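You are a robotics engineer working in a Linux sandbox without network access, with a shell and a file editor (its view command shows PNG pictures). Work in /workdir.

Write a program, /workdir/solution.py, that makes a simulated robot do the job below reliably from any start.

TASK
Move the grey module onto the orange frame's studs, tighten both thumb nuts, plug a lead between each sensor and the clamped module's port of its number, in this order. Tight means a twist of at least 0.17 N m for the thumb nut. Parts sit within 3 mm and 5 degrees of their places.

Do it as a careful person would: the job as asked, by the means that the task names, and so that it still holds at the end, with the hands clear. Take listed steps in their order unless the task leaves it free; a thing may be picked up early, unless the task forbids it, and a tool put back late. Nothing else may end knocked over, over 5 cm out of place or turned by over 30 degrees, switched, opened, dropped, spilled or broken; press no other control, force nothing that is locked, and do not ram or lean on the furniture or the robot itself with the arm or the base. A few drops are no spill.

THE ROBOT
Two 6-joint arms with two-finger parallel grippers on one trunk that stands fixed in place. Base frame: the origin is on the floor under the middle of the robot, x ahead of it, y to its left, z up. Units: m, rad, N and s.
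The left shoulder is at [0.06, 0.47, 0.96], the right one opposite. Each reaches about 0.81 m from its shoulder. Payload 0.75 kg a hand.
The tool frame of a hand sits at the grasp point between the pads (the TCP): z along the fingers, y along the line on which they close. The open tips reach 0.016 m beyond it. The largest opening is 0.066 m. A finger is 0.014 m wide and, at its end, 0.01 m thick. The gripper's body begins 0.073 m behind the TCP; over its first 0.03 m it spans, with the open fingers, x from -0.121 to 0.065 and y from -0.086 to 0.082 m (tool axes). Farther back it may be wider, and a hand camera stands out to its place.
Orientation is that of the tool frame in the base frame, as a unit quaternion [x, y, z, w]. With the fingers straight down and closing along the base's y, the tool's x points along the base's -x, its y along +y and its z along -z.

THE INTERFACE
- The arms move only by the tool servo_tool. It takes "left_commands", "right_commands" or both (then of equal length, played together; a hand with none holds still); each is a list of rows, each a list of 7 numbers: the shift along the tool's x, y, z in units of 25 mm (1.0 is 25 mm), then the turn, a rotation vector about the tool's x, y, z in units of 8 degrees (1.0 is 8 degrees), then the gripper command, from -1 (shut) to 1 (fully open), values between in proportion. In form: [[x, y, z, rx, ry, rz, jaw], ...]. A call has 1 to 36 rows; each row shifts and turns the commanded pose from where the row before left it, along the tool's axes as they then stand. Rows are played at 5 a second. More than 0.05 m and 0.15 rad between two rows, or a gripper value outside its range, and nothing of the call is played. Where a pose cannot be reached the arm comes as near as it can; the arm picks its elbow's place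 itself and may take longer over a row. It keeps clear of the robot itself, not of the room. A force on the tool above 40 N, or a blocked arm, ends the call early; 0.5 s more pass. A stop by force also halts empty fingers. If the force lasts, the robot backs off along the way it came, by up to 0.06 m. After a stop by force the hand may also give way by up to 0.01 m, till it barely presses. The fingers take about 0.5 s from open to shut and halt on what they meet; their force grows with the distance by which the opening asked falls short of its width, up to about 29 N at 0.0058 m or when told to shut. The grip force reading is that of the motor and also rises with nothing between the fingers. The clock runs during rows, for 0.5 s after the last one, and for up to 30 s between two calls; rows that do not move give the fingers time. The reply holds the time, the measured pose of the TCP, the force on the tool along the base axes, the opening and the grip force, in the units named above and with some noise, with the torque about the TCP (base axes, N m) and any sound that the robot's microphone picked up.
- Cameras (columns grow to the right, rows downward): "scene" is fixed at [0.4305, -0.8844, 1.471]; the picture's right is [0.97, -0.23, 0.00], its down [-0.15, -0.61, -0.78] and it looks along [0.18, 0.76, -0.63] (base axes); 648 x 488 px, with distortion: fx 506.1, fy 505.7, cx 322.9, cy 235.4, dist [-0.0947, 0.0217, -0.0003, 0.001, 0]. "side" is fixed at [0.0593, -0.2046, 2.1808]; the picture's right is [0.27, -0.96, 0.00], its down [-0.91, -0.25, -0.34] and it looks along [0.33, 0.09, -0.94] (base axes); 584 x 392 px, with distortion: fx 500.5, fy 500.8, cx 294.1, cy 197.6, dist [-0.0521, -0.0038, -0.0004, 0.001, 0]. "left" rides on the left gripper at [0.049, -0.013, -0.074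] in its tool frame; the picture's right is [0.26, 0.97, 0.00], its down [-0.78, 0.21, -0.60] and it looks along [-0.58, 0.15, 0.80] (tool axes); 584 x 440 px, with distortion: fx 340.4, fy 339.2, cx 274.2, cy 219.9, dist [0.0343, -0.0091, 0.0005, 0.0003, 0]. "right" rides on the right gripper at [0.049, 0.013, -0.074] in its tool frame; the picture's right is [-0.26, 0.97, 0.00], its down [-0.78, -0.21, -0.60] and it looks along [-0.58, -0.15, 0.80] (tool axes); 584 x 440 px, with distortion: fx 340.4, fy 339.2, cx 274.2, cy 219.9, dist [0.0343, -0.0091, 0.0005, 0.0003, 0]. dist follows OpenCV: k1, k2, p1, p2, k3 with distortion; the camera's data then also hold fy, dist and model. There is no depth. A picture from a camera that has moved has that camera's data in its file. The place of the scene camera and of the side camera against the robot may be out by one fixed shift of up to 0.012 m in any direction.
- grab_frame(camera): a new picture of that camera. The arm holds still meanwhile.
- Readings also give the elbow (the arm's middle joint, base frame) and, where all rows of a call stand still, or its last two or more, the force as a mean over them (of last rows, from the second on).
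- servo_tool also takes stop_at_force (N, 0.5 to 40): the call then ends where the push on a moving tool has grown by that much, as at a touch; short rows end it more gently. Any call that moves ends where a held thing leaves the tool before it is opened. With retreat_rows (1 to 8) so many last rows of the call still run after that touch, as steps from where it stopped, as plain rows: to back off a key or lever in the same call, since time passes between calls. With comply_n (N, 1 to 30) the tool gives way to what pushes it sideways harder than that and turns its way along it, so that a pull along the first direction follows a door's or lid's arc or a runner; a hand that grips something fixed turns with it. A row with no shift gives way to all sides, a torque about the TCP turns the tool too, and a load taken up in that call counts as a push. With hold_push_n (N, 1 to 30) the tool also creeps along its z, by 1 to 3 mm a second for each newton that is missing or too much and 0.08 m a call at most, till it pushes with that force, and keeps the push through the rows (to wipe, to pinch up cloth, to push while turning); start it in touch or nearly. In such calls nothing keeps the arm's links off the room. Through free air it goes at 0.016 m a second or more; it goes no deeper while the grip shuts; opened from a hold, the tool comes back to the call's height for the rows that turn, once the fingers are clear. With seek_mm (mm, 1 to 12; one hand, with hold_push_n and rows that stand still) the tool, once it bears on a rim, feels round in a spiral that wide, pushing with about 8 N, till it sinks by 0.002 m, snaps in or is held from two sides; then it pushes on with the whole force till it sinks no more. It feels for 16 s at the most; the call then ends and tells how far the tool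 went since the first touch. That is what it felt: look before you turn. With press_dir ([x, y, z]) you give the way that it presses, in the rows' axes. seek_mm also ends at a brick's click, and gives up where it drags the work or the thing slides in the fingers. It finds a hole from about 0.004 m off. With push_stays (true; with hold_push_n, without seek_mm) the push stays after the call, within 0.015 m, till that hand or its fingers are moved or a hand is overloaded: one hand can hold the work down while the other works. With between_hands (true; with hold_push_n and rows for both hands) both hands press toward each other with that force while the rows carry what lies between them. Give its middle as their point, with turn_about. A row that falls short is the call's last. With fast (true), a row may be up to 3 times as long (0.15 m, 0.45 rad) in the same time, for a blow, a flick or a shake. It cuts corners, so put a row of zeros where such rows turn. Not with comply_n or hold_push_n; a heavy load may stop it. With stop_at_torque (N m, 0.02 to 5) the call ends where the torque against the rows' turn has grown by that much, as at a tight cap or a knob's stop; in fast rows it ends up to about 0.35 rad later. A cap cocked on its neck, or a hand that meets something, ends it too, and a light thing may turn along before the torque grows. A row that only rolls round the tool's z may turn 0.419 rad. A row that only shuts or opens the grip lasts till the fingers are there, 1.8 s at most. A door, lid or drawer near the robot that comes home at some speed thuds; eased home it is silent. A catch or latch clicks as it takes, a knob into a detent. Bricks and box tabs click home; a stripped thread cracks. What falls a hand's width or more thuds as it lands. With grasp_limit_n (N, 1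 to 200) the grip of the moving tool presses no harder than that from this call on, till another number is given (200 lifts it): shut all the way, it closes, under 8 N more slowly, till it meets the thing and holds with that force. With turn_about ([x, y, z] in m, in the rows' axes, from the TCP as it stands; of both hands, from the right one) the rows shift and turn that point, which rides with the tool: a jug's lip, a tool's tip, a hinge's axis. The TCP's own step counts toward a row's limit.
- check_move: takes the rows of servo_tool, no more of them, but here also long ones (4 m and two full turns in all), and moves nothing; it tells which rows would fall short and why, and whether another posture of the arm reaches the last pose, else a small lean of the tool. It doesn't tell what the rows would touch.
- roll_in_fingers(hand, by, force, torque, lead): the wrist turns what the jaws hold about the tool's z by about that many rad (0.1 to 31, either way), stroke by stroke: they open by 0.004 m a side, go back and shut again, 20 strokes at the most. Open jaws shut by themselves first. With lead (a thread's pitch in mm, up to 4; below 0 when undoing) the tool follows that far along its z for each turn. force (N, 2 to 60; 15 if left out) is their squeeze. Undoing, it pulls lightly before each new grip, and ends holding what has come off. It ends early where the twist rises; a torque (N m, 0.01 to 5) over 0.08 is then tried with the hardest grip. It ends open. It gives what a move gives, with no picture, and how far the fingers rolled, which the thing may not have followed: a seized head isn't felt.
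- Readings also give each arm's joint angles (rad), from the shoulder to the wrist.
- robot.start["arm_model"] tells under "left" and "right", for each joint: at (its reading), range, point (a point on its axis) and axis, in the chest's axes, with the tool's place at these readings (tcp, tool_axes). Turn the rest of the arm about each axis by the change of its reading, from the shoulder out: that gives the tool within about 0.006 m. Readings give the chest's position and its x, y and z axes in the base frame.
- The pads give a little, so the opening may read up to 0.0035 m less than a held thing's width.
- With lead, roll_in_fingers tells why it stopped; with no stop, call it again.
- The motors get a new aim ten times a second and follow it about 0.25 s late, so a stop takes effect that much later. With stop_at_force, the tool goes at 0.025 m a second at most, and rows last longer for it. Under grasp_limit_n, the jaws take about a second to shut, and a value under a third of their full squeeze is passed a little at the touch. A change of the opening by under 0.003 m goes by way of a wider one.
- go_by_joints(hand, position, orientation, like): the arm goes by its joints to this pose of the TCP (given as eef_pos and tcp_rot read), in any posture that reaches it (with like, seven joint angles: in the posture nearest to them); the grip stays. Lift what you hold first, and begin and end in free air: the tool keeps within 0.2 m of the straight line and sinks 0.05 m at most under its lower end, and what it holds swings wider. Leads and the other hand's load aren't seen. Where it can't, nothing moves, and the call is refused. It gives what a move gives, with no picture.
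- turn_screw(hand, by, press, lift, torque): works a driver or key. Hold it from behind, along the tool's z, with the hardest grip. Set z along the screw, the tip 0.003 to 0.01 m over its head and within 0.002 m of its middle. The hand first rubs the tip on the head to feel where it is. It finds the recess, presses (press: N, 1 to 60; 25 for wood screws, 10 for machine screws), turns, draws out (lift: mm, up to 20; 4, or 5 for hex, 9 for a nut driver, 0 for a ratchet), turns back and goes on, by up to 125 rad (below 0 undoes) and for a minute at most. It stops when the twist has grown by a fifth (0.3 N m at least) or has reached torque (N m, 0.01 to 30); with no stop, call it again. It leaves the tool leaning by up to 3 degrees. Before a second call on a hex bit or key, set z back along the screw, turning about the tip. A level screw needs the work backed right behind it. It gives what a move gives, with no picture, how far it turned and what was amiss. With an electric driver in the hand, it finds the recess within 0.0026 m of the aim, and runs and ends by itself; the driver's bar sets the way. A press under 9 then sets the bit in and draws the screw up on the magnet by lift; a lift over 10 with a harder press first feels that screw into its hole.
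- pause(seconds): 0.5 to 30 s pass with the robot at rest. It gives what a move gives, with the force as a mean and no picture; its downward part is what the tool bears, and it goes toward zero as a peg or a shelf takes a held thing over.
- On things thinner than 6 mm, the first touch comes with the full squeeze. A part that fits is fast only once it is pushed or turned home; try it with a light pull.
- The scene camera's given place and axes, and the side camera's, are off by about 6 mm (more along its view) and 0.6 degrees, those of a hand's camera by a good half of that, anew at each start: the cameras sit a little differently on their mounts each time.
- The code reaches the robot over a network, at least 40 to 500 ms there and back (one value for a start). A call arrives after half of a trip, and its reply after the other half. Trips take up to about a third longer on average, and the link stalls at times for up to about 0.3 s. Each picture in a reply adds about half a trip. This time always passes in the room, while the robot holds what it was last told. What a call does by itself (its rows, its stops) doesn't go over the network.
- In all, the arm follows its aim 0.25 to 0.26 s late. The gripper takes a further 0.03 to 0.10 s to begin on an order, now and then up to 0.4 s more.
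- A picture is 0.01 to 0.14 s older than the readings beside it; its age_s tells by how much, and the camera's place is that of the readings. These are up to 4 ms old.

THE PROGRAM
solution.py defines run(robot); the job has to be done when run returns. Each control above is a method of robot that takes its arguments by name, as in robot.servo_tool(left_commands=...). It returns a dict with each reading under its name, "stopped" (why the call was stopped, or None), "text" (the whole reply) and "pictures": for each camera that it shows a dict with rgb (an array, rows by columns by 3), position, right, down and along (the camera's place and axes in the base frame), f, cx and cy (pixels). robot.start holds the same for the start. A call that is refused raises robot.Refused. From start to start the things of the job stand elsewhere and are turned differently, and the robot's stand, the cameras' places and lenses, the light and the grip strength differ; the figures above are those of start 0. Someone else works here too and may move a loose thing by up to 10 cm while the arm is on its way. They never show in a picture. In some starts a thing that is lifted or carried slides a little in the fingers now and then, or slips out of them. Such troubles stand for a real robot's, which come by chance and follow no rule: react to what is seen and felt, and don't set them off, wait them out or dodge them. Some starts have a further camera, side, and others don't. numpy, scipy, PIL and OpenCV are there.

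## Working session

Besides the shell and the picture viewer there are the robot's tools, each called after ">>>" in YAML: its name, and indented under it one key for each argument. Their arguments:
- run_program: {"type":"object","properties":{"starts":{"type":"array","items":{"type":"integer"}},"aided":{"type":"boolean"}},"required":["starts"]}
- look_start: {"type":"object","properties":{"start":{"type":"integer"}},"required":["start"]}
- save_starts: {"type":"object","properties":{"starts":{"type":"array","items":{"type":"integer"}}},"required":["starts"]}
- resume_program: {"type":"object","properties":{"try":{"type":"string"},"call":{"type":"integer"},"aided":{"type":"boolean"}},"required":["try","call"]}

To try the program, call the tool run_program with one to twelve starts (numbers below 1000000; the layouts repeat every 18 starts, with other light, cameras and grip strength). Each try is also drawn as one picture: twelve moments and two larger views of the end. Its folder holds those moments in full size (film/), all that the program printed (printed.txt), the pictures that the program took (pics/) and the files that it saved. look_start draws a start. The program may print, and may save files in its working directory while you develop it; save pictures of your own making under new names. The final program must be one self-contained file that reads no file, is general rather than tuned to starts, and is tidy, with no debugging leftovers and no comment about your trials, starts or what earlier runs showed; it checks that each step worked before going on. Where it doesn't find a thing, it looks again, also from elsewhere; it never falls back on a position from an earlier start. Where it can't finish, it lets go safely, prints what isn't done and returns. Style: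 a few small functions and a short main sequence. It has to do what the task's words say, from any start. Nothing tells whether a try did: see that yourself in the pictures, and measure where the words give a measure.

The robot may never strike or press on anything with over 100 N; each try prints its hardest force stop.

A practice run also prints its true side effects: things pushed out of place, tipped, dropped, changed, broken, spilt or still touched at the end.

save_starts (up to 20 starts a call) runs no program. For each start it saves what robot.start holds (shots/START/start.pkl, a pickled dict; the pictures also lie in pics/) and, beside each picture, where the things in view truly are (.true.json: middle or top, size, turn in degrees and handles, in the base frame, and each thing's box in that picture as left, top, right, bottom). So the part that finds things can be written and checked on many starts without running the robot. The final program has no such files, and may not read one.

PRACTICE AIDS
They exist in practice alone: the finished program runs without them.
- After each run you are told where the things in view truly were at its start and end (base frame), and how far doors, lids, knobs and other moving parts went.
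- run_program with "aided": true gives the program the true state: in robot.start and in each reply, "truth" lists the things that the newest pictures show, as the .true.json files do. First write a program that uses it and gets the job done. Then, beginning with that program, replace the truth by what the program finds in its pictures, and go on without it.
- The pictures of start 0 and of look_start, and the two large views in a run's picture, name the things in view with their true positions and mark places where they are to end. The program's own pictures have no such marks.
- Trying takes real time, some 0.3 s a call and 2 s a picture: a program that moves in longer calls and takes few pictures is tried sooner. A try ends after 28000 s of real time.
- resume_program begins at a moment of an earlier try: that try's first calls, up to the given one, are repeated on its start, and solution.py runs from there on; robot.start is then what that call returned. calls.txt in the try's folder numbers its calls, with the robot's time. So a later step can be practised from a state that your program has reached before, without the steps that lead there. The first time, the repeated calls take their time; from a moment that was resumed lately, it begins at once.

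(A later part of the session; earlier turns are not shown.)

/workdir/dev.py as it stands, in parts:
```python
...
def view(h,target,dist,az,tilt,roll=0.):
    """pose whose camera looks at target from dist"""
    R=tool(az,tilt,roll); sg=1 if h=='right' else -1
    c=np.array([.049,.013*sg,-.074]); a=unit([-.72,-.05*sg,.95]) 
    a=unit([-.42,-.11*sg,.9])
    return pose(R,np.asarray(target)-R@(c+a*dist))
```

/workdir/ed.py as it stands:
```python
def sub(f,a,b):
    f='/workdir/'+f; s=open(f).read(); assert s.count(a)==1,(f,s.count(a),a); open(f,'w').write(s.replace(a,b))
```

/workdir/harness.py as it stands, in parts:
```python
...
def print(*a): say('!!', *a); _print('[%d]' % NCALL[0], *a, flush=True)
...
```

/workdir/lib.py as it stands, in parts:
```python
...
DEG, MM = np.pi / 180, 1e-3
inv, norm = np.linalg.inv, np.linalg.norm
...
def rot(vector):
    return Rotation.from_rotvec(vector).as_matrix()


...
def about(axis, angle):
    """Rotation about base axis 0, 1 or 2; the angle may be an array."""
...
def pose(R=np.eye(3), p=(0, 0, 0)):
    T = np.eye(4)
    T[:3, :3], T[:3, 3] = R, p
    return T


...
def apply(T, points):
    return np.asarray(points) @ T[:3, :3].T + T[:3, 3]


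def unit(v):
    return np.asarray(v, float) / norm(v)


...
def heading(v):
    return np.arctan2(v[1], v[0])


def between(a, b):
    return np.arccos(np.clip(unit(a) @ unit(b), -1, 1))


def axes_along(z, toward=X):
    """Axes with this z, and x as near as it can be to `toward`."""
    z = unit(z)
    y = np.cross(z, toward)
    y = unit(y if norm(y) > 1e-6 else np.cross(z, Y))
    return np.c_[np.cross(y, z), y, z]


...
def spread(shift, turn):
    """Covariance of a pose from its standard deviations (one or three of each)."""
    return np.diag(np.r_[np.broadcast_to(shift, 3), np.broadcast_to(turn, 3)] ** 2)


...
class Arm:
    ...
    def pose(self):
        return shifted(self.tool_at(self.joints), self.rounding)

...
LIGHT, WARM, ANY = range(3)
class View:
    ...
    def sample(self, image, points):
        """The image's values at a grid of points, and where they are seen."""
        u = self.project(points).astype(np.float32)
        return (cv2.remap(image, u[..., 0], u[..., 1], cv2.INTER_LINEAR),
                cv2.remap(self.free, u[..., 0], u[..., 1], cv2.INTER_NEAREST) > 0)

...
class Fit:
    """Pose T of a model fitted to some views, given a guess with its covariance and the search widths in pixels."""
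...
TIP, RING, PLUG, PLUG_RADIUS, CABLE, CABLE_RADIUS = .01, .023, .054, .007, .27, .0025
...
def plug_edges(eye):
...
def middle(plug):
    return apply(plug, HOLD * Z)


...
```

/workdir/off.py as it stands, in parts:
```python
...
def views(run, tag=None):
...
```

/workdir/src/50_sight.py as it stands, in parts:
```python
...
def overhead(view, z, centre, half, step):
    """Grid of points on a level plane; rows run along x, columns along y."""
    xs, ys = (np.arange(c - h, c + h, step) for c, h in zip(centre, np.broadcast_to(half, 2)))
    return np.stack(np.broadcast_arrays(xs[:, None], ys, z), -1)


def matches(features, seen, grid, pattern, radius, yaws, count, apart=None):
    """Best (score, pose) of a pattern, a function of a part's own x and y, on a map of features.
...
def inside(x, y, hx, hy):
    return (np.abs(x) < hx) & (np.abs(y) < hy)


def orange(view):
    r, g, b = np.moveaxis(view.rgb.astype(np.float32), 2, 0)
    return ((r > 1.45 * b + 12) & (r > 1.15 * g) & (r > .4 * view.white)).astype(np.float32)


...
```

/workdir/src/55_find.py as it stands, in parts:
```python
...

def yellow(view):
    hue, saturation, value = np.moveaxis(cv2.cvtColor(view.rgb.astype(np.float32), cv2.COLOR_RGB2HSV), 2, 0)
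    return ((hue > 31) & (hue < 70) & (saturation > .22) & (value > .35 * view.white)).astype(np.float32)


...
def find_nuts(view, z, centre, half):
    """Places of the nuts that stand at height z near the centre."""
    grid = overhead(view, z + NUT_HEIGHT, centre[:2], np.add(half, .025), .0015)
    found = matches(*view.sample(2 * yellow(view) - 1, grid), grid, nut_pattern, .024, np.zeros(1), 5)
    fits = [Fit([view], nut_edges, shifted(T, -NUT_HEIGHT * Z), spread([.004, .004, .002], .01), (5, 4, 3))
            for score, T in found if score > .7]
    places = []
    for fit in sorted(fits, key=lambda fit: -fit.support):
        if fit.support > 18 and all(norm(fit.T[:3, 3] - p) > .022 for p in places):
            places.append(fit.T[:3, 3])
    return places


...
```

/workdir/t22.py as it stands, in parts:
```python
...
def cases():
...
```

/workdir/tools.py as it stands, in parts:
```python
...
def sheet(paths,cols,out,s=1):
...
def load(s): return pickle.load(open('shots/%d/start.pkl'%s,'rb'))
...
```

View /workdir/v/a.png

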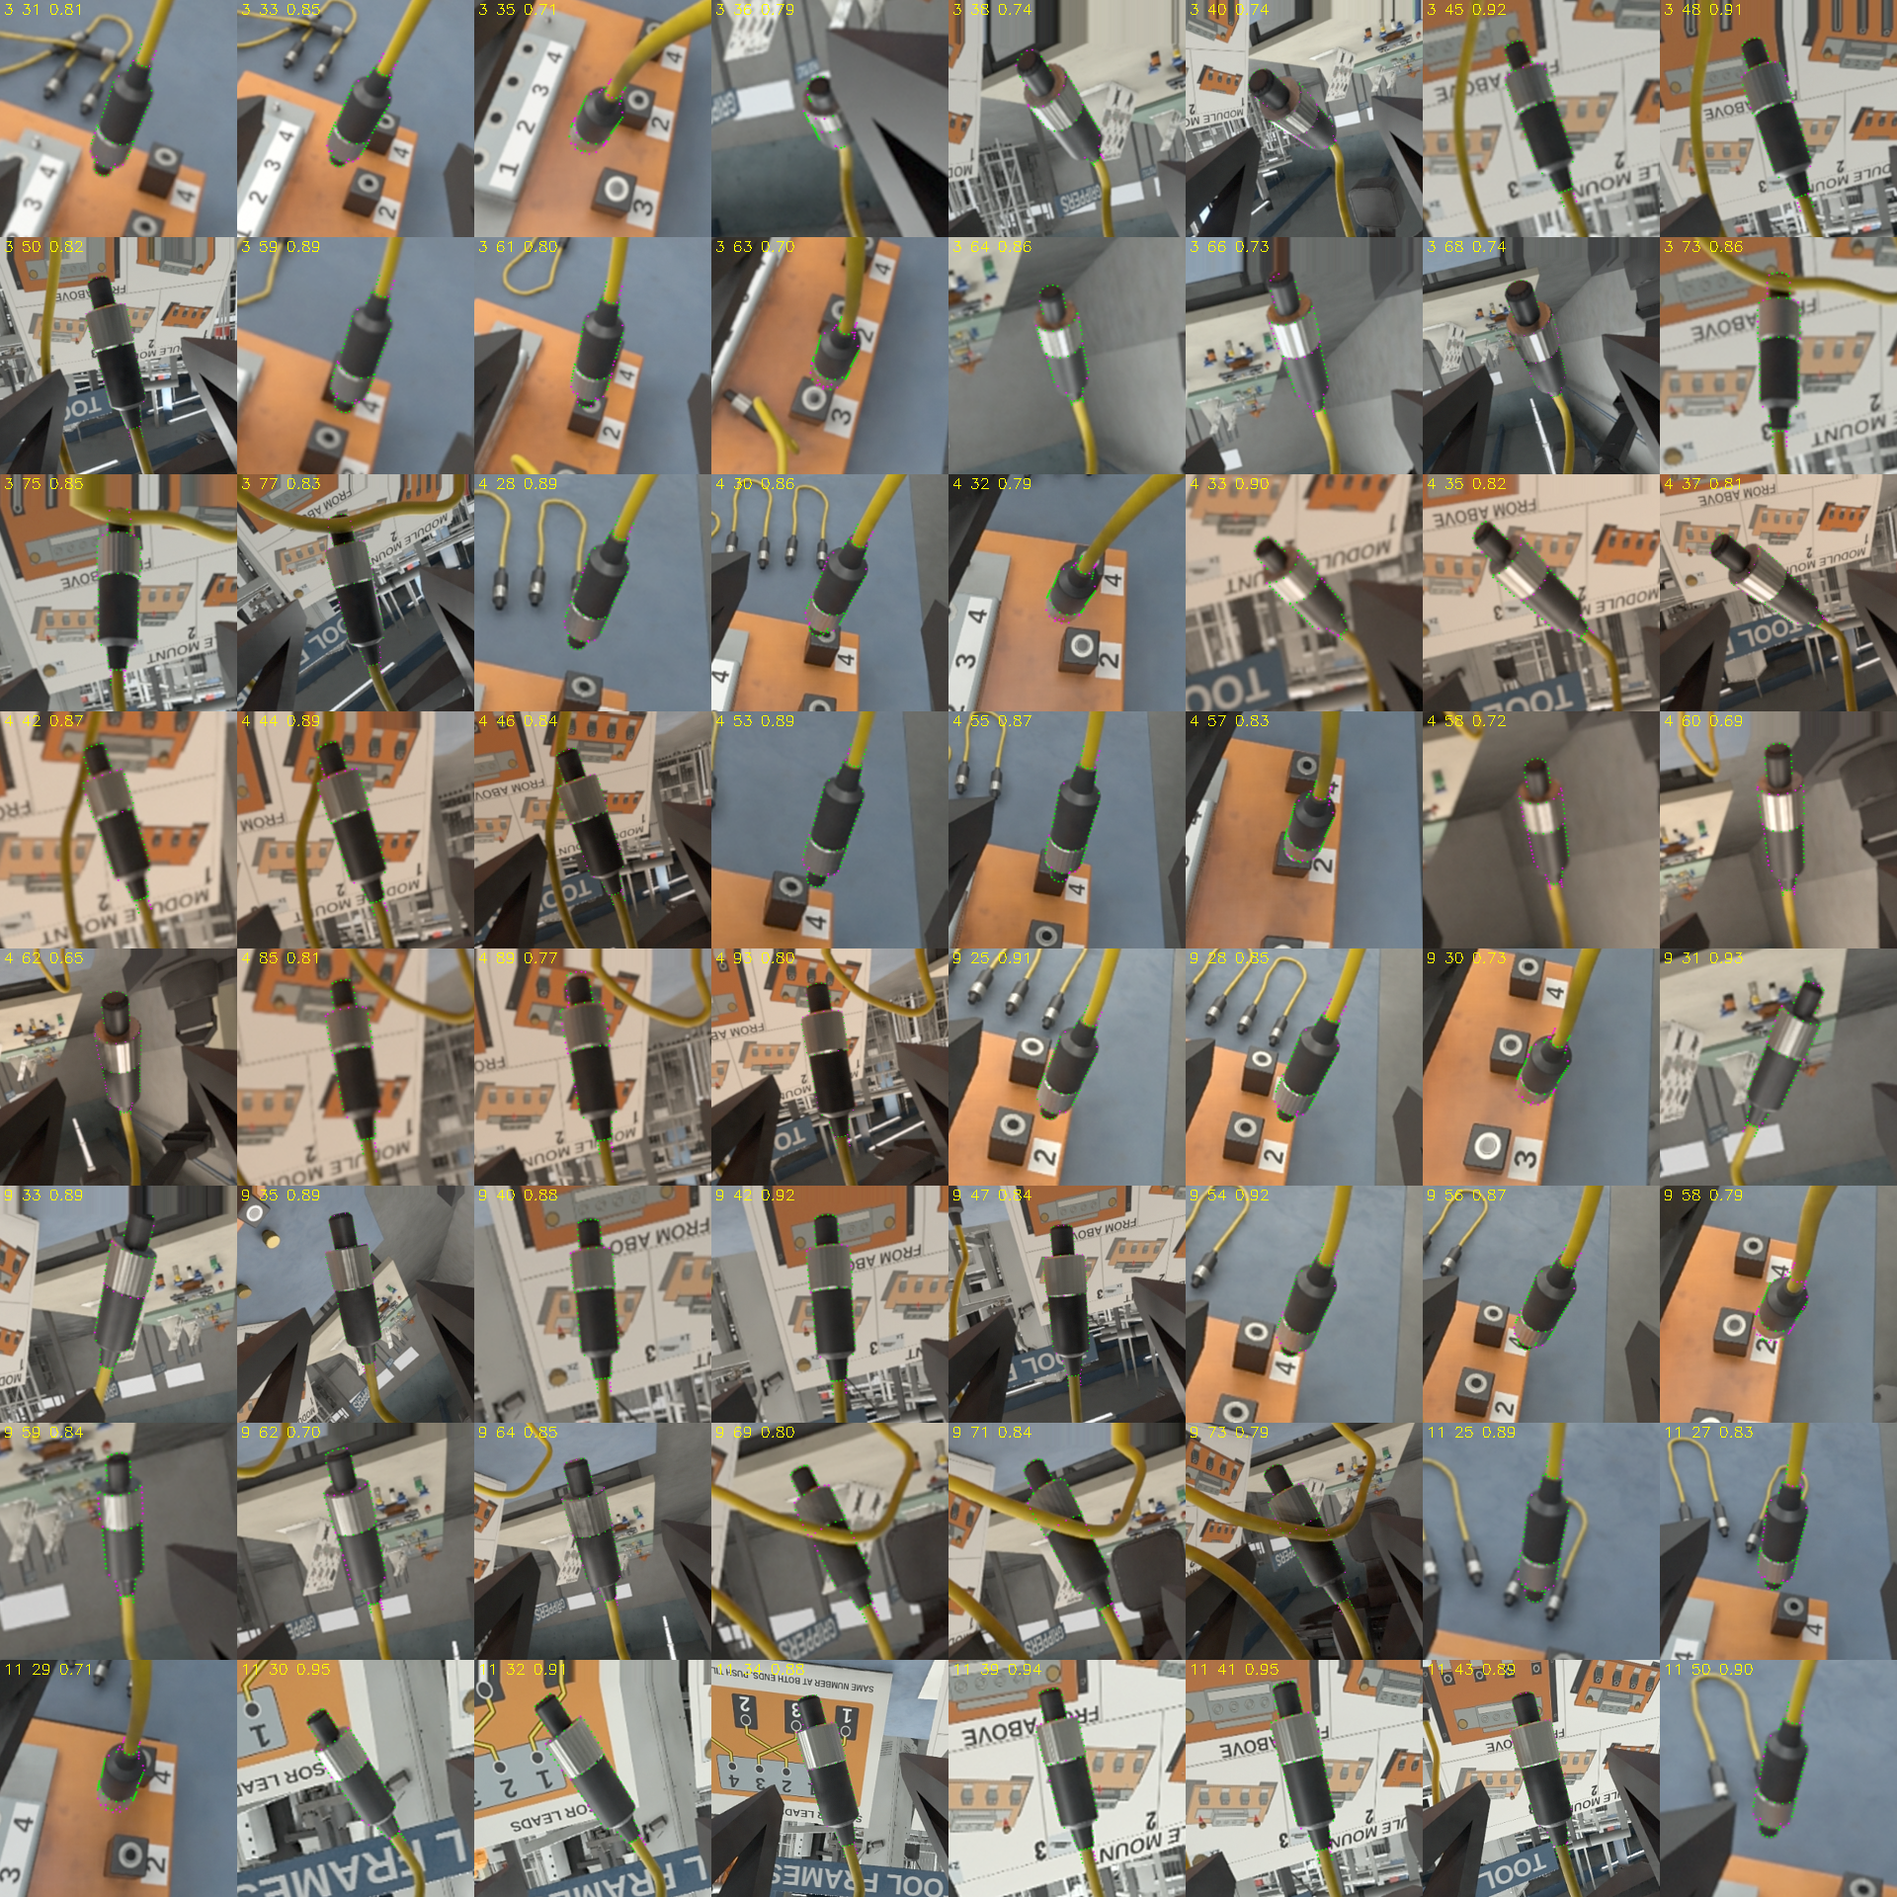

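```bash
cd /workdir; cat > t23.py <<'E'
from t22 import *
C=cases(); R=pickle.load(open('v/hang.pkl','rb'))
for (run,k,v,c,tilt),T in list(zip(C,R))[::3]:
    hsv=cv2.cvtColor(v.rgb.astype(np.float32),cv2.COLOR_RGB2HSV)
    P=apply(T,np.array([[(0,0,.058),(0,0,.034),(0,0,.016)]]).reshape(1,3,3))
    s=v.sample(hsv,P)[0][0]; s[:,2]/=v.white
    print(run[4:],k,v.e['tag'],s[0],s[1:,2])
for run in ('029_start3','029_start4','029_start11','026_start0','026_start12','026_start2','026_start8'):
    v=views(run)[5]; hsv=cv2.cvtColor(v.rgb.astype(np.float32),cv2.COLOR_RGB2HSV); print(run,np.percentile(hsv[orange(v)>0],[5,50,95],axis=0).T.ravel())
E
python3 t23.py
```

```text
start3 31 pinch [46.54  0.92  1.17] [0.25 0.62]
start3 36 first [75.72  0.06  0.71] [0.96 0.5 ]
start3 45 second [46.74  0.88  0.48] [0.12 0.29]
start3 59 pinch [46.58  0.92  1.19] [0.27 1.12]
start3 64 first [46.65  0.52  1.12] [0.7  0.48]
start3 73 second [46.1   0.86  0.47] [0.1  0.34]
start4 28 pinch [47.46  0.93  1.19] [0.25 0.36]
start4 33 first [36.72  0.61  0.72] [0.38 0.67]
start4 42 second [38.89  0.87  0.55] [0.12 0.38]
start4 53 pinch [47.78  0.93  1.3 ] [0.25 1.29]
start4 58 first [38.27  0.63  1.29] [0.82 1.21]
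start4 85 second [39.43  0.9   0.5 ] [0.11 0.31]
start9 25 pinch [45.99  0.91  1.16] [0.26 0.27]
start9 31 first [44.67  0.77  1.21] [0.44 1.37]
start9 40 second [44.5   0.9   0.52] [0.12 0.34]
start9 54 pinch [44.94  0.93  1.12] [0.27 0.28]
start9 59 first [44.57  0.75  1.29] [0.43 1.14]
start9 69 second [43.56  0.86  0.83] [0.17 0.32]
start11 25 pinch [48.71  0.91  1.14] [0.23 1.06]
start11 30 first [47.51  0.78  0.64] [0.2  0.44]
start11 39 second [46.66  0.82  0.52] [0.14 0.42]
start11 50 pinch [48.01  0.91  1.19] [0.25 0.62]
start11 57 first [46.86  0.89  0.64] [0.15 0.4 ]
start11 66 second [47.93  0.88  0.49] [0.15 0.56]
029_start3 [ 22.65  24.62  26.21   0.55   0.62   0.77  89.   180.   207.  ]
029_start4 [ 22.59  25.22  26.62   0.58   0.69   0.76  94.   217.   235.  ]
029_start11 [ 23.23  25.98  27.43   0.53   0.66   0.74 106.   197.   215.  ]
026_start0 [ 20.62  24.19  25.71   0.51   0.63   0.77 101.   207.   233.  ]
026_start12 [ 22.64  25.71  27.     0.54   0.64   0.74 103.   232.   251.  ]
026_start2 [ 22.34  24.44  26.09   0.52   0.65   0.75 100.   229.   247.  ]
026_start8 [ 22.2   23.82  25.63   0.54   0.65   0.77 104.   200.   228.  ]
```

```bash
cd /workdir; python3 - <<'E'
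from ed import sub
sub('src/55_find.py','''def yellow(view):
    hue, saturation, value = np.moveaxis(cv2.cvtColor(view.rgb.astype(np.float32), cv2.COLOR_RGB2HSV), 2, 0)
    return ((hue > 31) & (hue < 70) & (saturation > .22) & (value > .35 * view.white)).astype(np.float32)
''','''def yellow(view, vivid=.45, bright=.2):
    hue, saturation, value = np.moveaxis(cv2.cvtColor(view.rgb.astype(np.float32), cv2.COLOR_RGB2HSV), 2, 0)
    return ((hue > 31) & (hue < 70) & (saturation > vivid) & (value > bright * view.white)).astype(np.float32)
''')
sub('src/55_find.py','2 * yellow(view) - 1, grid), grid, nut_pattern','2 * yellow(view, .22, .35) - 1, grid), grid, nut_pattern')
open('src/55_find.py','a').write('''

def cable_end_pattern(x, y):
    return 1. * inside(x + .0045, y, .0045, .0019) - .7 * inside(x - .005, y, .005, .0029)


def edge_scores(view, E, poses, gap=1.3 * MM):
    """A quick measure of how well some edges of a model show at each of these poses."""
    sides = [view.sample(view.channels, (E[:, :3] + s * gap * E[:, 6:9]) @ poses[:, :3, :3].swapaxes(1, 2) + poses[:, None, :3, 3])
             for s in (-1, 1)]
    fall, seen = sides[0][0] - sides[1][0], sides[0][1] & sides[1][1]
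    step = np.where(E[:, 9] == ANY, norm(fall, axis=2), np.where(E[:, 9] == LIGHT, fall[..., 0], fall[..., 1]) * E[:, 10])
    return (np.where(seen, np.clip(step / .12, -1, 1), .5) * np.where(E[:, 9] == ANY, 1, 1.5)).mean(1)


def best_plug(view, guesses, covariance, count=12):
    """The best fit from the likeliest guesses; these come in groups that show the same side to the camera."""
    eye = view.T[:3, 3]
    scores = [edge_scores(view, plug_edges(apply(inv(group[0]), eye)), group) for group in guesses]
    fits = []
    for k in np.argsort([-score.max() for score in scores])[:count]:
        T = guesses[k][scores[k].argmax()]
        pixel = norm(T[:3, 3] - eye) / view.focal[0]
        fits.append(Fit([view], plug_edges, T, covariance, np.maximum(np.array([2.5, 2, 1.5, 1]) * MM / pixel, 3)))
    return max(fits, key=lambda fit: fit.support)


def find_free_plug(view, near, half):
    """Fit of a plug that hangs, perhaps askew, with the end of its boot near a point; or None."""
    eye, grid = view.T[:3, 3], overhead(view, 0, (0, 0), half + .015, .001)
    plane = pose(axes_along(eye - near, -Z), near)
    ends = matches(*view.sample(2 * yellow(view) - 1, apply(plane, grid)), grid, cable_end_pattern, .011,
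                   np.arange(-90, 91, 15) * DEG, 8, .007)
    fits = []
    for score, T in ends:
        end = plane @ T
        ray, distance = unit(end[:3, 3] - eye), norm(end[:3, 3] - eye)
        rolls = np.array([pose(rot(ray * angle)) for angle in np.arange(-48, 49, 3) * DEG])
        sideways = pose(axes_along(np.cross(ray, np.cross(ray, end[:3, 0])), ray))
        guesses = [pose(p=eye + ray * depth) @ rolls @ sideways @ pose(about(1, pitch)) @ pose(p=-PLUG * Z)
                   for depth in distance * np.exp(np.arange(-half, half, .09 * distance) / distance)
                   for pitch in np.arange(-60, 61, 12) * DEG if score > .6]
        fits += [best_plug(view, guesses, spread(.012, .25), 8)] if guesses else []
    fits = [fit for fit in fits if fit.share > .6 and fit.support > 40]
    return max(fits, key=lambda fit: fit.support - 100 * norm(apply(fit.T, PLUG * Z) - near), default=None)
''')
E
cat > t24.py <<'E'
from t22 import *
C=cases(); R=pickle.load(open('v/hang.pkl','rb')); rng=np.random.default_rng(0); bad=0; t0=time.time()
for (run,k,v,c,tilt),T in list(zip(C,R)):
    d=norm(c-v.T[:3,3]); half=.06 if d>.17 else .025
    f=find_free_plug(v,apply(T,PLUG*Z)+rng.uniform(-1,1,3)*half*.5,half)
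    if f is None: print(run[4:],k,v.e['tag'],'%.2f'%d,tilt,'NONE'); bad+=1; continue
    e=(middle(f.T)-middle(T))*1000; a=between(f.T[:3,2],T[:3,2])/DEG
    if norm(e)>4 or a>6: print(run[4:],k,v.e['tag'],'%.2f'%d,tilt,int(f.support),round(f.share,2),e,round(a))
print(len(C),bad,(time.time()-t0)/len(C))
E
python3 t24.py
```

```text
start3 31 pinch 0.19 4 65 0.89 [ 0.34 -4.5  -4.08] 2
start3 33 pinch 0.15 4 NONE
start3 35 pinch 0.15 4 NONE
start3 36 first 0.22 61 NONE
start3 38 first 0.13 61 54 0.73 [-0.89 -1.39  1.21] 6
start3 40 first 0.09 61 NONE
start3 59 pinch 0.20 5 67 0.91 [-0.32 -4.29 -3.9 ] 2
start3 63 pinch 0.15 5 NONE
start3 66 first 0.13 46 55 0.73 [-1.83  9.82 -0.82] 4
start3 73 second 0.21 19 65 0.86 [ 3.94  1.83 -0.6 ] 3
start4 28 pinch 0.20 6 64 0.88 [-0.78 -4.76 -4.12] 1
start4 32 pinch 0.15 5 NONE
start4 33 first 0.21 49 NONE
start4 53 pinch 0.20 5 68 0.92 [-0.96 -3.84 -3.54] 2
start4 57 pinch 0.14 5 42 0.65 [ -1.89  -4.17 -13.38] 4
start4 58 first 0.20 44 50 0.67 [-20.69  96.77   0.69] 36
start4 60 first 0.14 44 56 0.75 [-4.6  14.85 -0.56] 7
start9 28 pinch 0.15 5 62 0.87 [-0.56 -2.73 -3.14] 2
start9 30 pinch 0.15 5 NONE
start9 33 first 0.13 42 62 0.85 [ 2.11  6.77 -0.69] 7
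start9 54 pinch 0.19 7 50 0.69 [ -0.29 -11.73 -16.51] 21
start9 58 pinch 0.14 7 55 0.85 [ 0.37 -0.78 -9.88] 1
start9 59 first 0.24 31 62 0.82 [-0.66 46.98  1.9 ] 20
start9 69 second 0.21 15 46 0.68 [ 1.43 10.42  7.28] 52
start9 73 second 0.09 16 NONE
start11 25 pinch 0.20 5 66 0.9 [-0.21 -4.17 -3.73] 2
start11 29 pinch 0.14 5 NONE
start11 50 pinch 0.21 5 64 0.88 [ 0.22 -3.35 -3.37] 1
start11 56 pinch 0.15 5 NONE
start11 66 second 0.22 26 41 0.61 [ 11.72 -34.02 -19.93] 28
start11 68 second 0.14 26 NONE
72 12 4.57088178396225
```

```bash
cd /workdir; cat > t25.py <<'E'
from t22 import *
C=cases(); R=pickle.load(open('v/hang.pkl','rb')); rng=np.random.default_rng(0)
want={('3',33),('4',33),('4',58),('4',60),('9',54),('9',59),('9',69),('9',73),('11',66),('11',68),('3',66),('9',33)}
ims=[]
for (run,k,v,c,tilt),T in list(zip(C,R)):
    if (run[9:],k) not in want: continue
    d=norm(c-v.T[:3,3]); half=.06 if d>.17 else .025; near=apply(T,PLUG*Z)
    eye, grid = v.T[:3, 3], overhead(v, 0, (0, 0), half + .015, .001)
    plane = pose(axes_along(eye - near, -Z), near)
    ends = matches(*v.sample(2 * yellow(v) - 1, apply(plane, grid)), grid, cable_end_pattern, .011, np.arange(-90, 91, 15) * DEG, 8, .007)
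    print(run[4:],k,[(round(float(s),2),(E[:2,3]*1000).round().tolist(),round(heading(E[:3,0])/DEG)) for s,E in ends[:4]], 'true score',edge_scores(v,plug_edges(apply(inv(T),eye)),T[None]))
    im=v.sample(v.rgb,apply(plane,grid))[0][...,::-1].copy(); y=v.sample(yellow(v),apply(plane,grid))[0]; im2=im.copy(); im2[y>.5]=(0,255,0)
    ims.append(cv2.resize(np.hstack([im,im2]),(600,300)))
sheet(ims,3,'v/a.png',1)
E
python3 t25.py
```

```text
start3 33 [(1.0, [2.0, 0.0], 0), (0.87, [-27.0, 0.0], -45), (0.86, [-34.0, 1.0], -45), (0.84, [-20.0, -1.0], -45)] true score [0.96]
start3 66 [(0.99, [-1.0, -2.0], 0), (0.83, [-26.0, -5.0], -45), (0.81, [-8.0, 2.0], 45), (0.79, [-33.0, -4.0], -45)] true score [1.04]
start4 33 [(0.92, [-55.0, -4.0], 45), (0.92, [-38.0, -4.0], 45), (0.9, [-69.0, -5.0], 45), (0.83, [-45.0, -4.0], 90)] true score [0.99]
start4 58 [(1.0, [-55.0, 5.0], -90), (1.0, [-61.0, 16.0], 90), (1.0, [-50.0, 12.0], 90), (1.0, [-1.0, 2.0], 0)] true score [1.01]
start4 60 [(1.0, [-1.0, 1.0], 0), (0.88, [-25.0, -1.0], -45), (0.87, [-33.0, 0.0], -45), (0.84, [-26.0, 6.0], 45)] true score [1.01]
start9 33 [(0.99, [-1.0, 1.0], -30), (0.85, [-30.0, 5.0], -45), (0.75, [-5.0, -2.0], -90), (0.74, [-37.0, 4.0], -90)] true score [1.02]
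start9 54 [(1.0, [2.0, 0.0], 0), (0.84, [-27.0, 1.0], 45), (0.83, [-31.0, -6.0], -30), (0.82, [-19.0, 2.0], 45)] true score [0.96]
start9 59 [(1.0, [-1.0, 0.0], 0), (0.94, [-68.0, -8.0], 90), (0.9, [-61.0, -5.0], 90), (0.88, [-12.0, -2.0], -45)] true score [1.09]
start9 69 [(0.98, [-47.0, 22.0], 90), (0.98, [-51.0, 8.0], -90), (0.97, [-31.0, 23.0], -90), (0.97, [-31.0, 32.0], 90)] true score [0.84]
start9 73 [(0.99, [-1.0, -2.0], 0), (0.93, [0.0, 24.0], -90), (0.91, [5.0, 28.0], 0), (0.9, [-7.0, 20.0], -90)] true score [0.87]
start11 66 [(0.98, [65.0, 44.0], 0), (0.95, [33.0, 45.0], 45), (0.95, [-53.0, -4.0], -45), (0.89, [29.0, 38.0], 0)] true score [0.95]
start11 68 [(0.86, [14.0, -16.0], -90), (0.85, [25.0, 34.0], 0), (0.82, [10.0, -8.0], -90), (0.82, [10.0, 30.0], 90)] true score [1.02]
```

View /workdir/v/a.png

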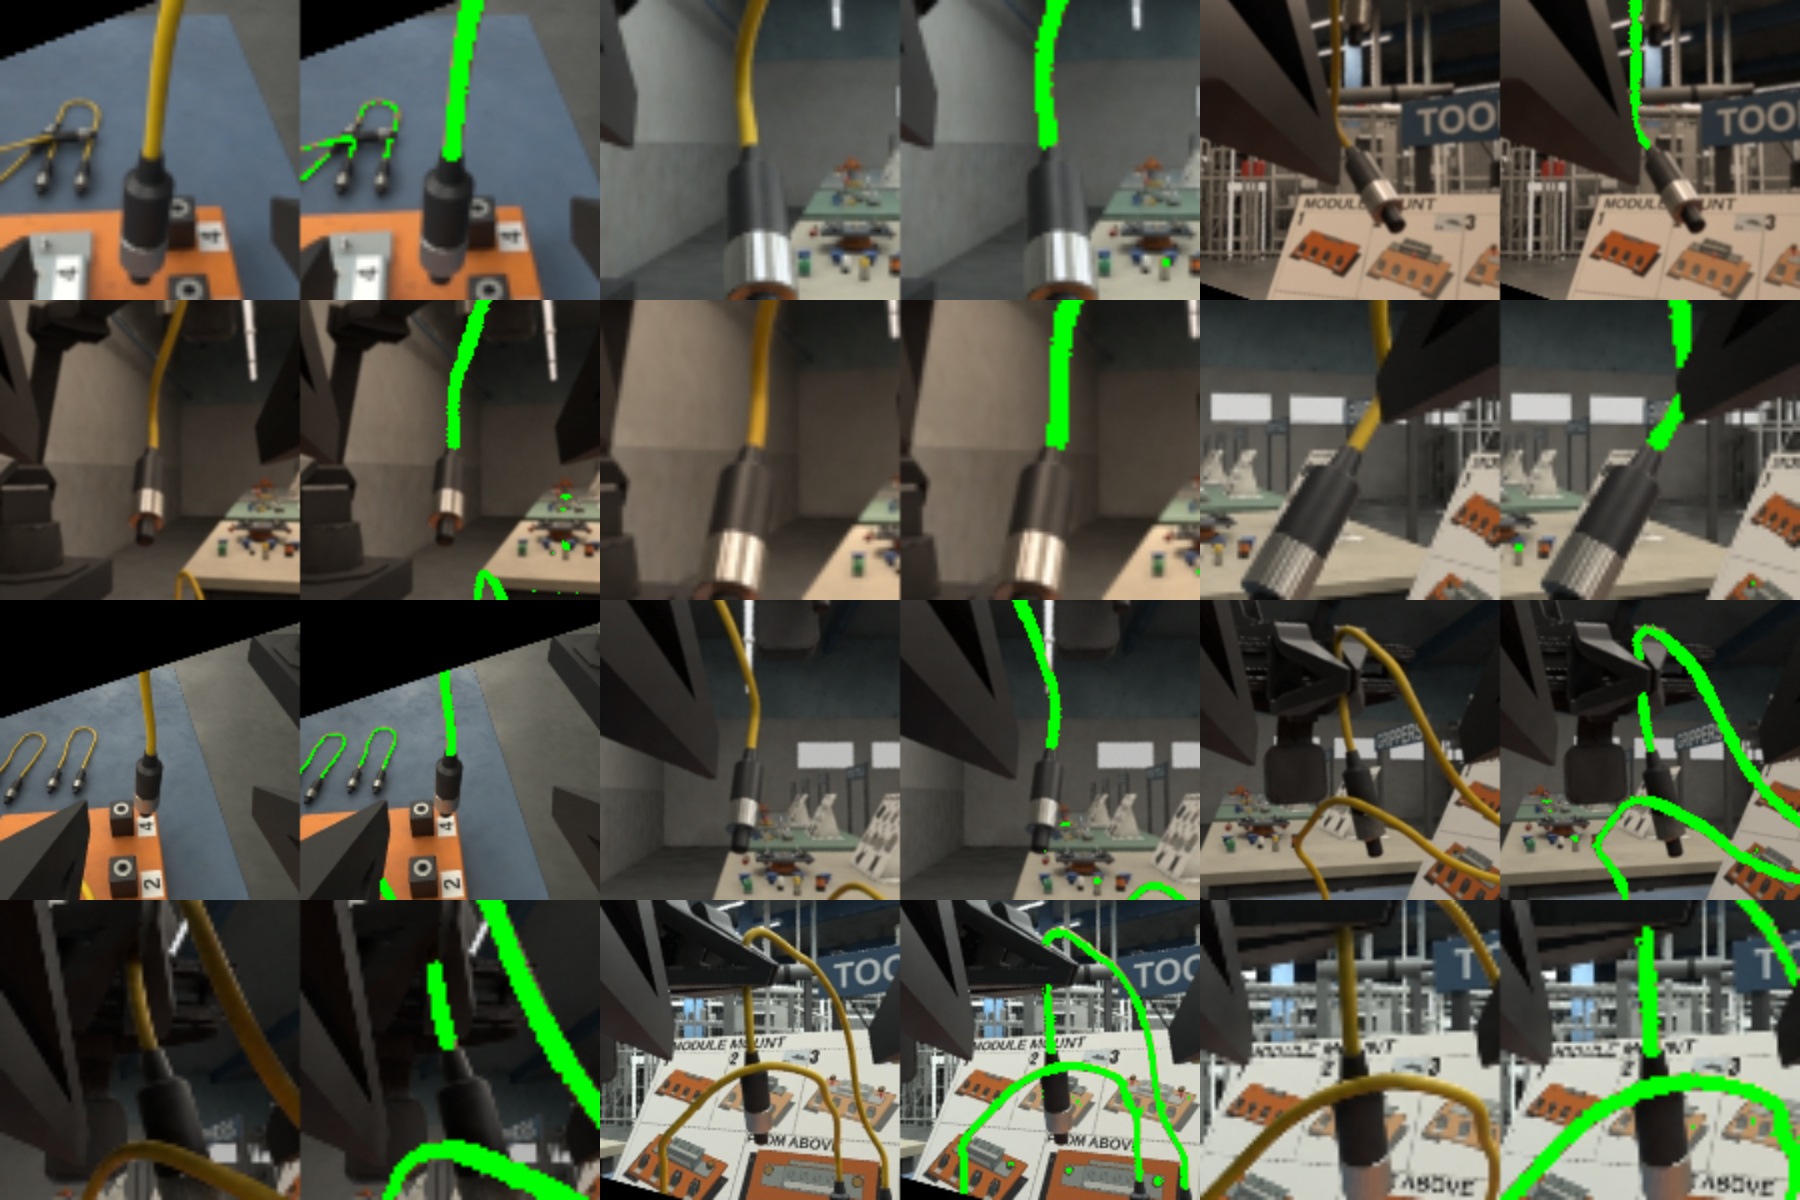

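```bash
cd /workdir; python3 - <<'E'
s=open('src/55_find.py').read()
s=s[:s.index('\n\ndef cable_end_pattern')]+'''

def cable_end_pattern(x, y):
    return np.dstack([inside(x + .004, y, .004, .0015), (np.hypot(x, y) < .0075) & (x > .002 - .6 * np.abs(y) ** 2 / .004)]) * 1.


def edge_scores(view, E, poses, width=1.3 * MM):
    """A quick measure of how well some edges of a model show at each of these poses."""
    sides = [view.sample(view.channels, (E[:, :3] + s * width * E[:, 6:9]) @ poses[:, :3, :3].swapaxes(1, 2) + poses[:, None, :3, 3])
             for s in (-1, 1)]
    fall, seen = sides[0][0] - sides[1][0], sides[0][1] & sides[1][1]
    step = np.where(E[:, 9] == ANY, norm(fall, axis=2), np.where(E[:, 9] == LIGHT, fall[..., 0], fall[..., 1]) * E[:, 10])
    return (np.where(seen, np.clip(step / .15, -1, 1), .5) * np.where(E[:, 9] == ANY, 1, 1.5)).mean(1)


def fit_plugs(view, guesses, covariance, count):
    """Fits from the likeliest guesses; these come in groups that show the same side to the camera."""
    eye, fits = view.T[:3, 3], []
    scores = [edge_scores(view, plug_edges(apply(inv(group[0]), eye)), group) for group in guesses]
    for k in np.argsort([-score.max() for score in scores])[:count]:
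        T = guesses[k][scores[k].argmax()]
        pixel = norm(T[:3, 3] - eye) / view.focal[0]
        fits.append(Fit([view], plug_edges, T, covariance, np.maximum(np.array([2.5, 2, 1.5, 1]) * MM / pixel, 3)))
    return fits


def find_free_plug(view, near, half):
    """Fit of a plug that hangs, perhaps askew, with the end of its boot near a point; or None."""
    eye, grid, distance = view.T[:3, 3], overhead(view, 0, (0, 0), half + .015, .001), norm(near - view.T[:3, 3])
    plane, fits = pose(axes_along(eye - near, -Z), near), []
    cable, seen = view.sample(yellow(view), apply(plane, grid))
    ends = matches(np.dstack([1.2 * cable, 1 - 3 * cable]), seen | True, grid, cable_end_pattern, .009, np.arange(-75, 76, 15) * DEG, 4, .009)
    for end in (plane @ T for score, T in ends if score > .65):
        ray, way = unit(end[:3, 3] - eye), end[:3, 0]
        turns = np.array([pose(rot(ray * angle), step * way) for angle in np.arange(-42, 43, 3) * DEG for step in (-.002, 0, .002)])
        upright = axes_along(np.cross(ray, np.cross(ray, way)), ray)
        guesses = [pose(p=eye + ray * depth) @ turns @ pose(upright @ about(1, pitch)) @ pose(p=-PLUG * Z)
                   for depth in distance + np.linspace(-half, half, 7) * .8 for pitch in np.arange(-64, 65, 8) * DEG]
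        fits += fit_plugs(view, guesses, spread(.008, .2), 12)
    return max((fit for fit in fits if fit.share > .6 and fit.support > 40), default=None,
               key=lambda fit: fit.support - 4 * (norm(apply(fit.T, PLUG * Z) - near) / half) ** 2 - 6 * (1 - fit.T[2, 2]))
'''
open('src/55_find.py','w').write(s)
E
sed -i 's/for (run,k,v,c,tilt),T in list(zip(C,R)):/for (run,k,v,c,tilt),T in list(zip(C,R)):\n    if v.e["tag"]=="pinch" and between(c-v.T[:3,3],-Z)<.7: continue/' t24.py; python3 t24.py
```

```text
start3 31 pinch 0.19 4 64 0.87 [  0.79 -10.03  -9.28] 7
start3 36 first 0.22 61 42 0.69 [10.9  43.6   0.75] 94
start3 59 pinch 0.20 5 68 0.92 [-0.44 -5.99 -5.44] 3
start3 64 first 0.21 47 67 0.91 [-1.04  6.33  0.23] 2
start3 66 first 0.13 46 62 0.82 [-1.09  6.1  -0.5 ] 3
start4 28 pinch 0.20 6 65 0.89 [-0.65 -3.98 -3.45] 1
start4 53 pinch 0.20 5 68 0.93 [-1.97 -7.52 -6.92] 4
start4 60 first 0.14 44 56 0.75 [-4.8  15.63 -0.59] 7
start4 93 second 0.09 5 NONE
start9 33 first 0.13 42 66 0.9 [ 1.76  5.68 -0.56] 6
start9 54 pinch 0.19 7 65 0.91 [-0.58 -6.02 -6.09] 2
start9 59 first 0.24 31 65 0.86 [-0.71 31.16  1.32] 11
start11 25 pinch 0.20 5 67 0.92 [-0.19 -3.64 -3.25] 2
start11 27 pinch 0.14 5 NONE
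start11 66 second 0.22 26 63 0.86 [-5.46 -3.58  0.45] 3
72 2 4.158464812570148
```

```bash
cd /workdir; cat > t25.py <<'E'
from t22 import *
import cProfile,pstats
C=cases(); R=pickle.load(open('v/hang.pkl','rb')); rng=np.random.default_rng(0)
want={('4',93),('11',27),('9',59),('3',31)}
ims=[]
for (run,k,v,c,tilt),T in list(zip(C,R)):
    if (run[9:],k) not in want: continue
    d=norm(c-v.T[:3,3]); half=.06 if d>.17 else .025; near=apply(T,PLUG*Z)
    eye, grid = v.T[:3, 3], overhead(v, 0, (0, 0), half + .015, .001)
    plane = pose(axes_along(eye - near, -Z), near)
    cable, seen = v.sample(yellow(v), apply(plane, grid))
    ends = matches(np.dstack([1.2 * cable, 1 - 3 * cable]), seen | True, grid, cable_end_pattern, .009, np.arange(-75, 76, 15) * DEG, 4, .009)
    print(run[4:],k,[(round(float(s),2),(E[:2,3]*1000).round().tolist(),round(heading(E[:3,0])/DEG)) for s,E in ends[:4]], 'true score',edge_scores(v,plug_edges(apply(inv(T),eye)),T[None]))
    im=v.sample(v.rgb,apply(plane,grid))[0][...,::-1].copy(); y=v.sample(yellow(v),apply(plane,grid))[0]; im2=im.copy(); im2[y>.5]=(0,255,0)
    ims.append(cv2.resize(np.hstack([im,im2]),(600,300)))
sheet(ims,2,'v/a.png',1)
cProfile.run('find_free_plug(v,near,.05)','v/prof'); pstats.Stats('v/prof').sort_stats('cumtime').print_stats(12)
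E
python3 t25.py | cut -c1-200
```

```text
start3 31 [(1.0, [3.0, 0.0], 0), (0.92, [23.0, -59.0], 0), (0.82, [8.0, -21.0], 30), (0.8, [19.0, -53.0], 75)] true score [0.98]
start4 93 [(1.0, [-2.0, -2.0], -30), (0.99, [-2.0, 3.0], 30), (0.9, [-20.0, 33.0], 0), (0.83, [-35.0, 19.0], -75)] true score [0.87]
start9 59 [(1.0, [-4.0, -3.0], -60), (1.0, [-2.0, 0.0], 0), (0.94, [-3.0, 4.0], 60), (0.87, [-69.0, -19.0], -75)] true score [1.06]
start11 27 [(0.91, [2.0, 3.0], 45), (0.84, [-1.0, -6.0], -60), (0.79, [-20.0, -8.0], -60), (0.76, [-10.0, -7.0], -60)] true score [0.98]
Mon Dec 21 13:35:52 2026    v/prof

         873 function calls in 0.054 seconds

   Ordered by: cumulative time
   List reduced from 115 to 12 due to restriction <12>

   ncalls  tottime  percall  cumtime  percall filename:lineno(function)
        1    0.000    0.000    0.054    0.054 {built-in method builtins.exec}
        1    0.000    0.000    0.053    0.053 <string>:1(<module>)
        1    0.000    0.000    0.053    0.053 <string>:925(find_free_plug)
        1    0.002    0.002    0.044    0.044 <string>:718(matches)
       22    0.037    0.002    0.037    0.002 {filter2D}
        1    0.003    0.003    0.004    0.004 <string>:856(yellow)
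        1    0.000    0.000    0.003    0.003 <string>:397(sample)
        1    0.000    0.000    0.003    0.003 <string>:389(project)
        1    0.002    0.002    0.002    0.002 <string>:380(pixels)
       11    0.001    0.000    0.002    0.000 <string>:901(cable_end_pattern)
```

View /workdir/v/a.png

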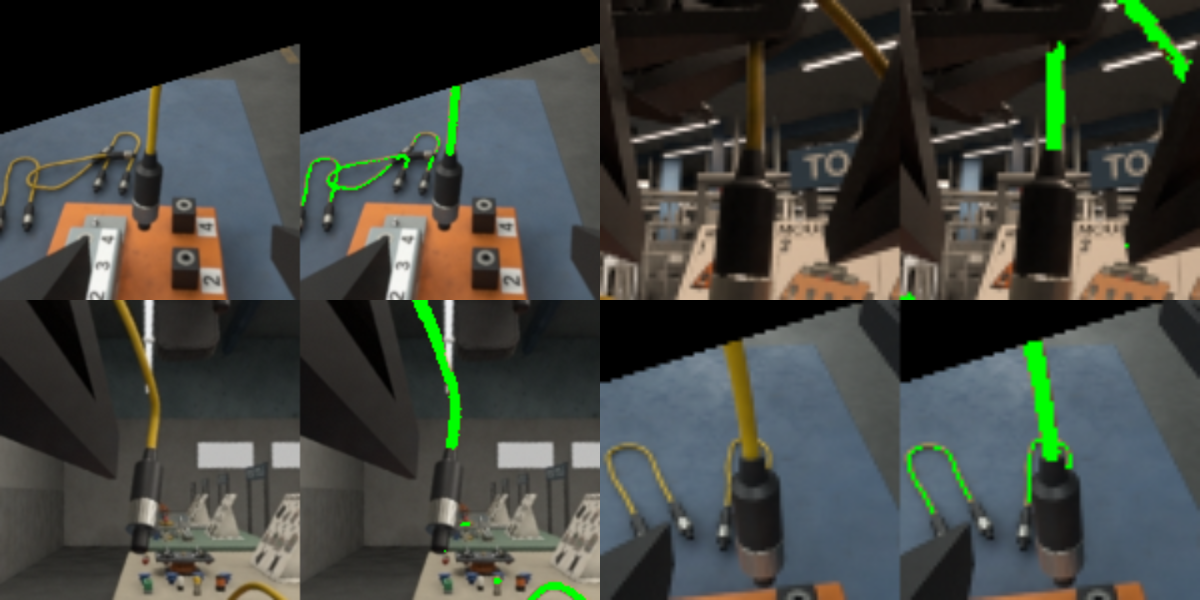

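```bash
cd /workdir; python3 - <<'E'
s=open('src/55_find.py').read()
s=s.replace("inside(x + .004, y, .004, .0015), (np.hypot(x, y) < .0075) & (x > .002 - .6 * np.abs(y) ** 2 / .004)]","inside(x + .0065, y, .0065, .0019), inside(x - .0045, y, .0035, .003) | inside(x, np.abs(y) - .006, .003, .0015)]")
s=s.replace("plug_edges(apply(inv(group[0]), eye)), group)","plug_edges(apply(inv(group[0]), eye))[::2], group)")
s=s[:s.index('\n\ndef find_free_plug')]+'''

def cable_ends(view, near, half):
    """Poses, as far off as a point and near it, at which a cable ends that comes from above; x goes on its way."""
    grid, plane = overhead(view, 0, (0, 0), half + .015, .001), pose(axes_along(view.T[:3, 3] - near, -Z), near)
    cable, seen = view.sample(yellow(view), apply(plane, grid))
    ends = matches(np.dstack([1.1 * cable, 1 - 2 * cable]), seen | True, grid, cable_end_pattern, .014, np.arange(-70, 71, 10) * DEG, 8, .009)
    return [plane @ T for score, T in sorted(ends, key=lambda end: .15 * norm(end[1][:3, 3]) / half - end[0]) if score > .65]


def find_free_plug(view, near, half):
    """Fit of a plug that hangs, perhaps askew, with the end of its boot near a point; or None."""
    eye, fits = view.T[:3, 3], []
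    for end in cable_ends(view, near, half)[:3] + [pose(axes_along(eye - near, -Z), near)]:
        ray, way = unit(end[:3, 3] - eye), end[:3, 0]
        turns = np.array([pose(rot(ray * angle), step * way) for angle in np.arange(-39, 40, 3) * DEG for step in (-.0025, 0, .0025)])
        upright = axes_along(np.cross(ray, np.cross(ray, way)), ray)
        guesses = [pose(p=eye + ray * depth) @ turns @ pose(upright @ about(1, pitch)) @ pose(p=-PLUG * Z)
                   for depth in norm(near - eye) + np.linspace(-half, half, 7) * .8 for pitch in np.arange(-64, 65, 8) * DEG]
        fits += [fit for fit in fit_plugs(view, guesses, spread(.008, .2), 14) if fit.share > .6 and fit.support > 40]
        if any(fit.share > .78 for fit in fits):
            break
    return max(fits, default=None, key=lambda fit: fit.support - 4 * (norm(apply(fit.T, PLUG * Z) - near) / half) ** 2 + 6 * fit.T[2, 2])
'''
open('src/55_find.py','w').write(s)
E
python3 t24.py
```

```text
start3 31 pinch 0.19 4 64 0.87 [  0.79 -10.03  -9.28] 7
start3 36 first 0.22 61 NONE
start3 64 first 0.21 47 66 0.9 [-1.05  6.4   0.25] 2
start3 66 first 0.13 46 61 0.8 [-1.1   6.17 -0.5 ] 3
start4 28 pinch 0.20 6 65 0.89 [-0.64 -3.98 -3.45] 1
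start4 30 pinch 0.14 5 59 0.82 [-0.9  -3.65 -4.1 ] 2
start4 53 pinch 0.20 5 67 0.92 [0.91 3.62 3.32] 2
start4 58 first 0.20 44 53 0.71 [-3.55 13.37  0.22] 4
start4 60 first 0.14 44 58 0.77 [-5.94 20.59 -0.97] 10
start4 93 second 0.09 5 47 0.63 [-1.14 -0.45 -0.78] 7
start9 33 first 0.13 42 67 0.92 [ 1.68  5.37 -0.55] 5
start9 54 pinch 0.19 7 64 0.89 [-0.51 -5.44 -5.51] 2
start9 59 first 0.24 31 66 0.87 [-0.73 31.24  1.32] 11
start11 25 pinch 0.20 5 67 0.92 [-0.19 -3.67 -3.28] 2
start11 30 first 0.20 28 46 0.61 [-19.55  -0.7    2.05] 14
start11 59 first 0.14 25 65 0.87 [ 0.2   1.89 -0.54] 6
start11 66 second 0.22 26 63 0.86 [-5.42 -3.54  0.44] 3
72 1 1.0080240103933547
```

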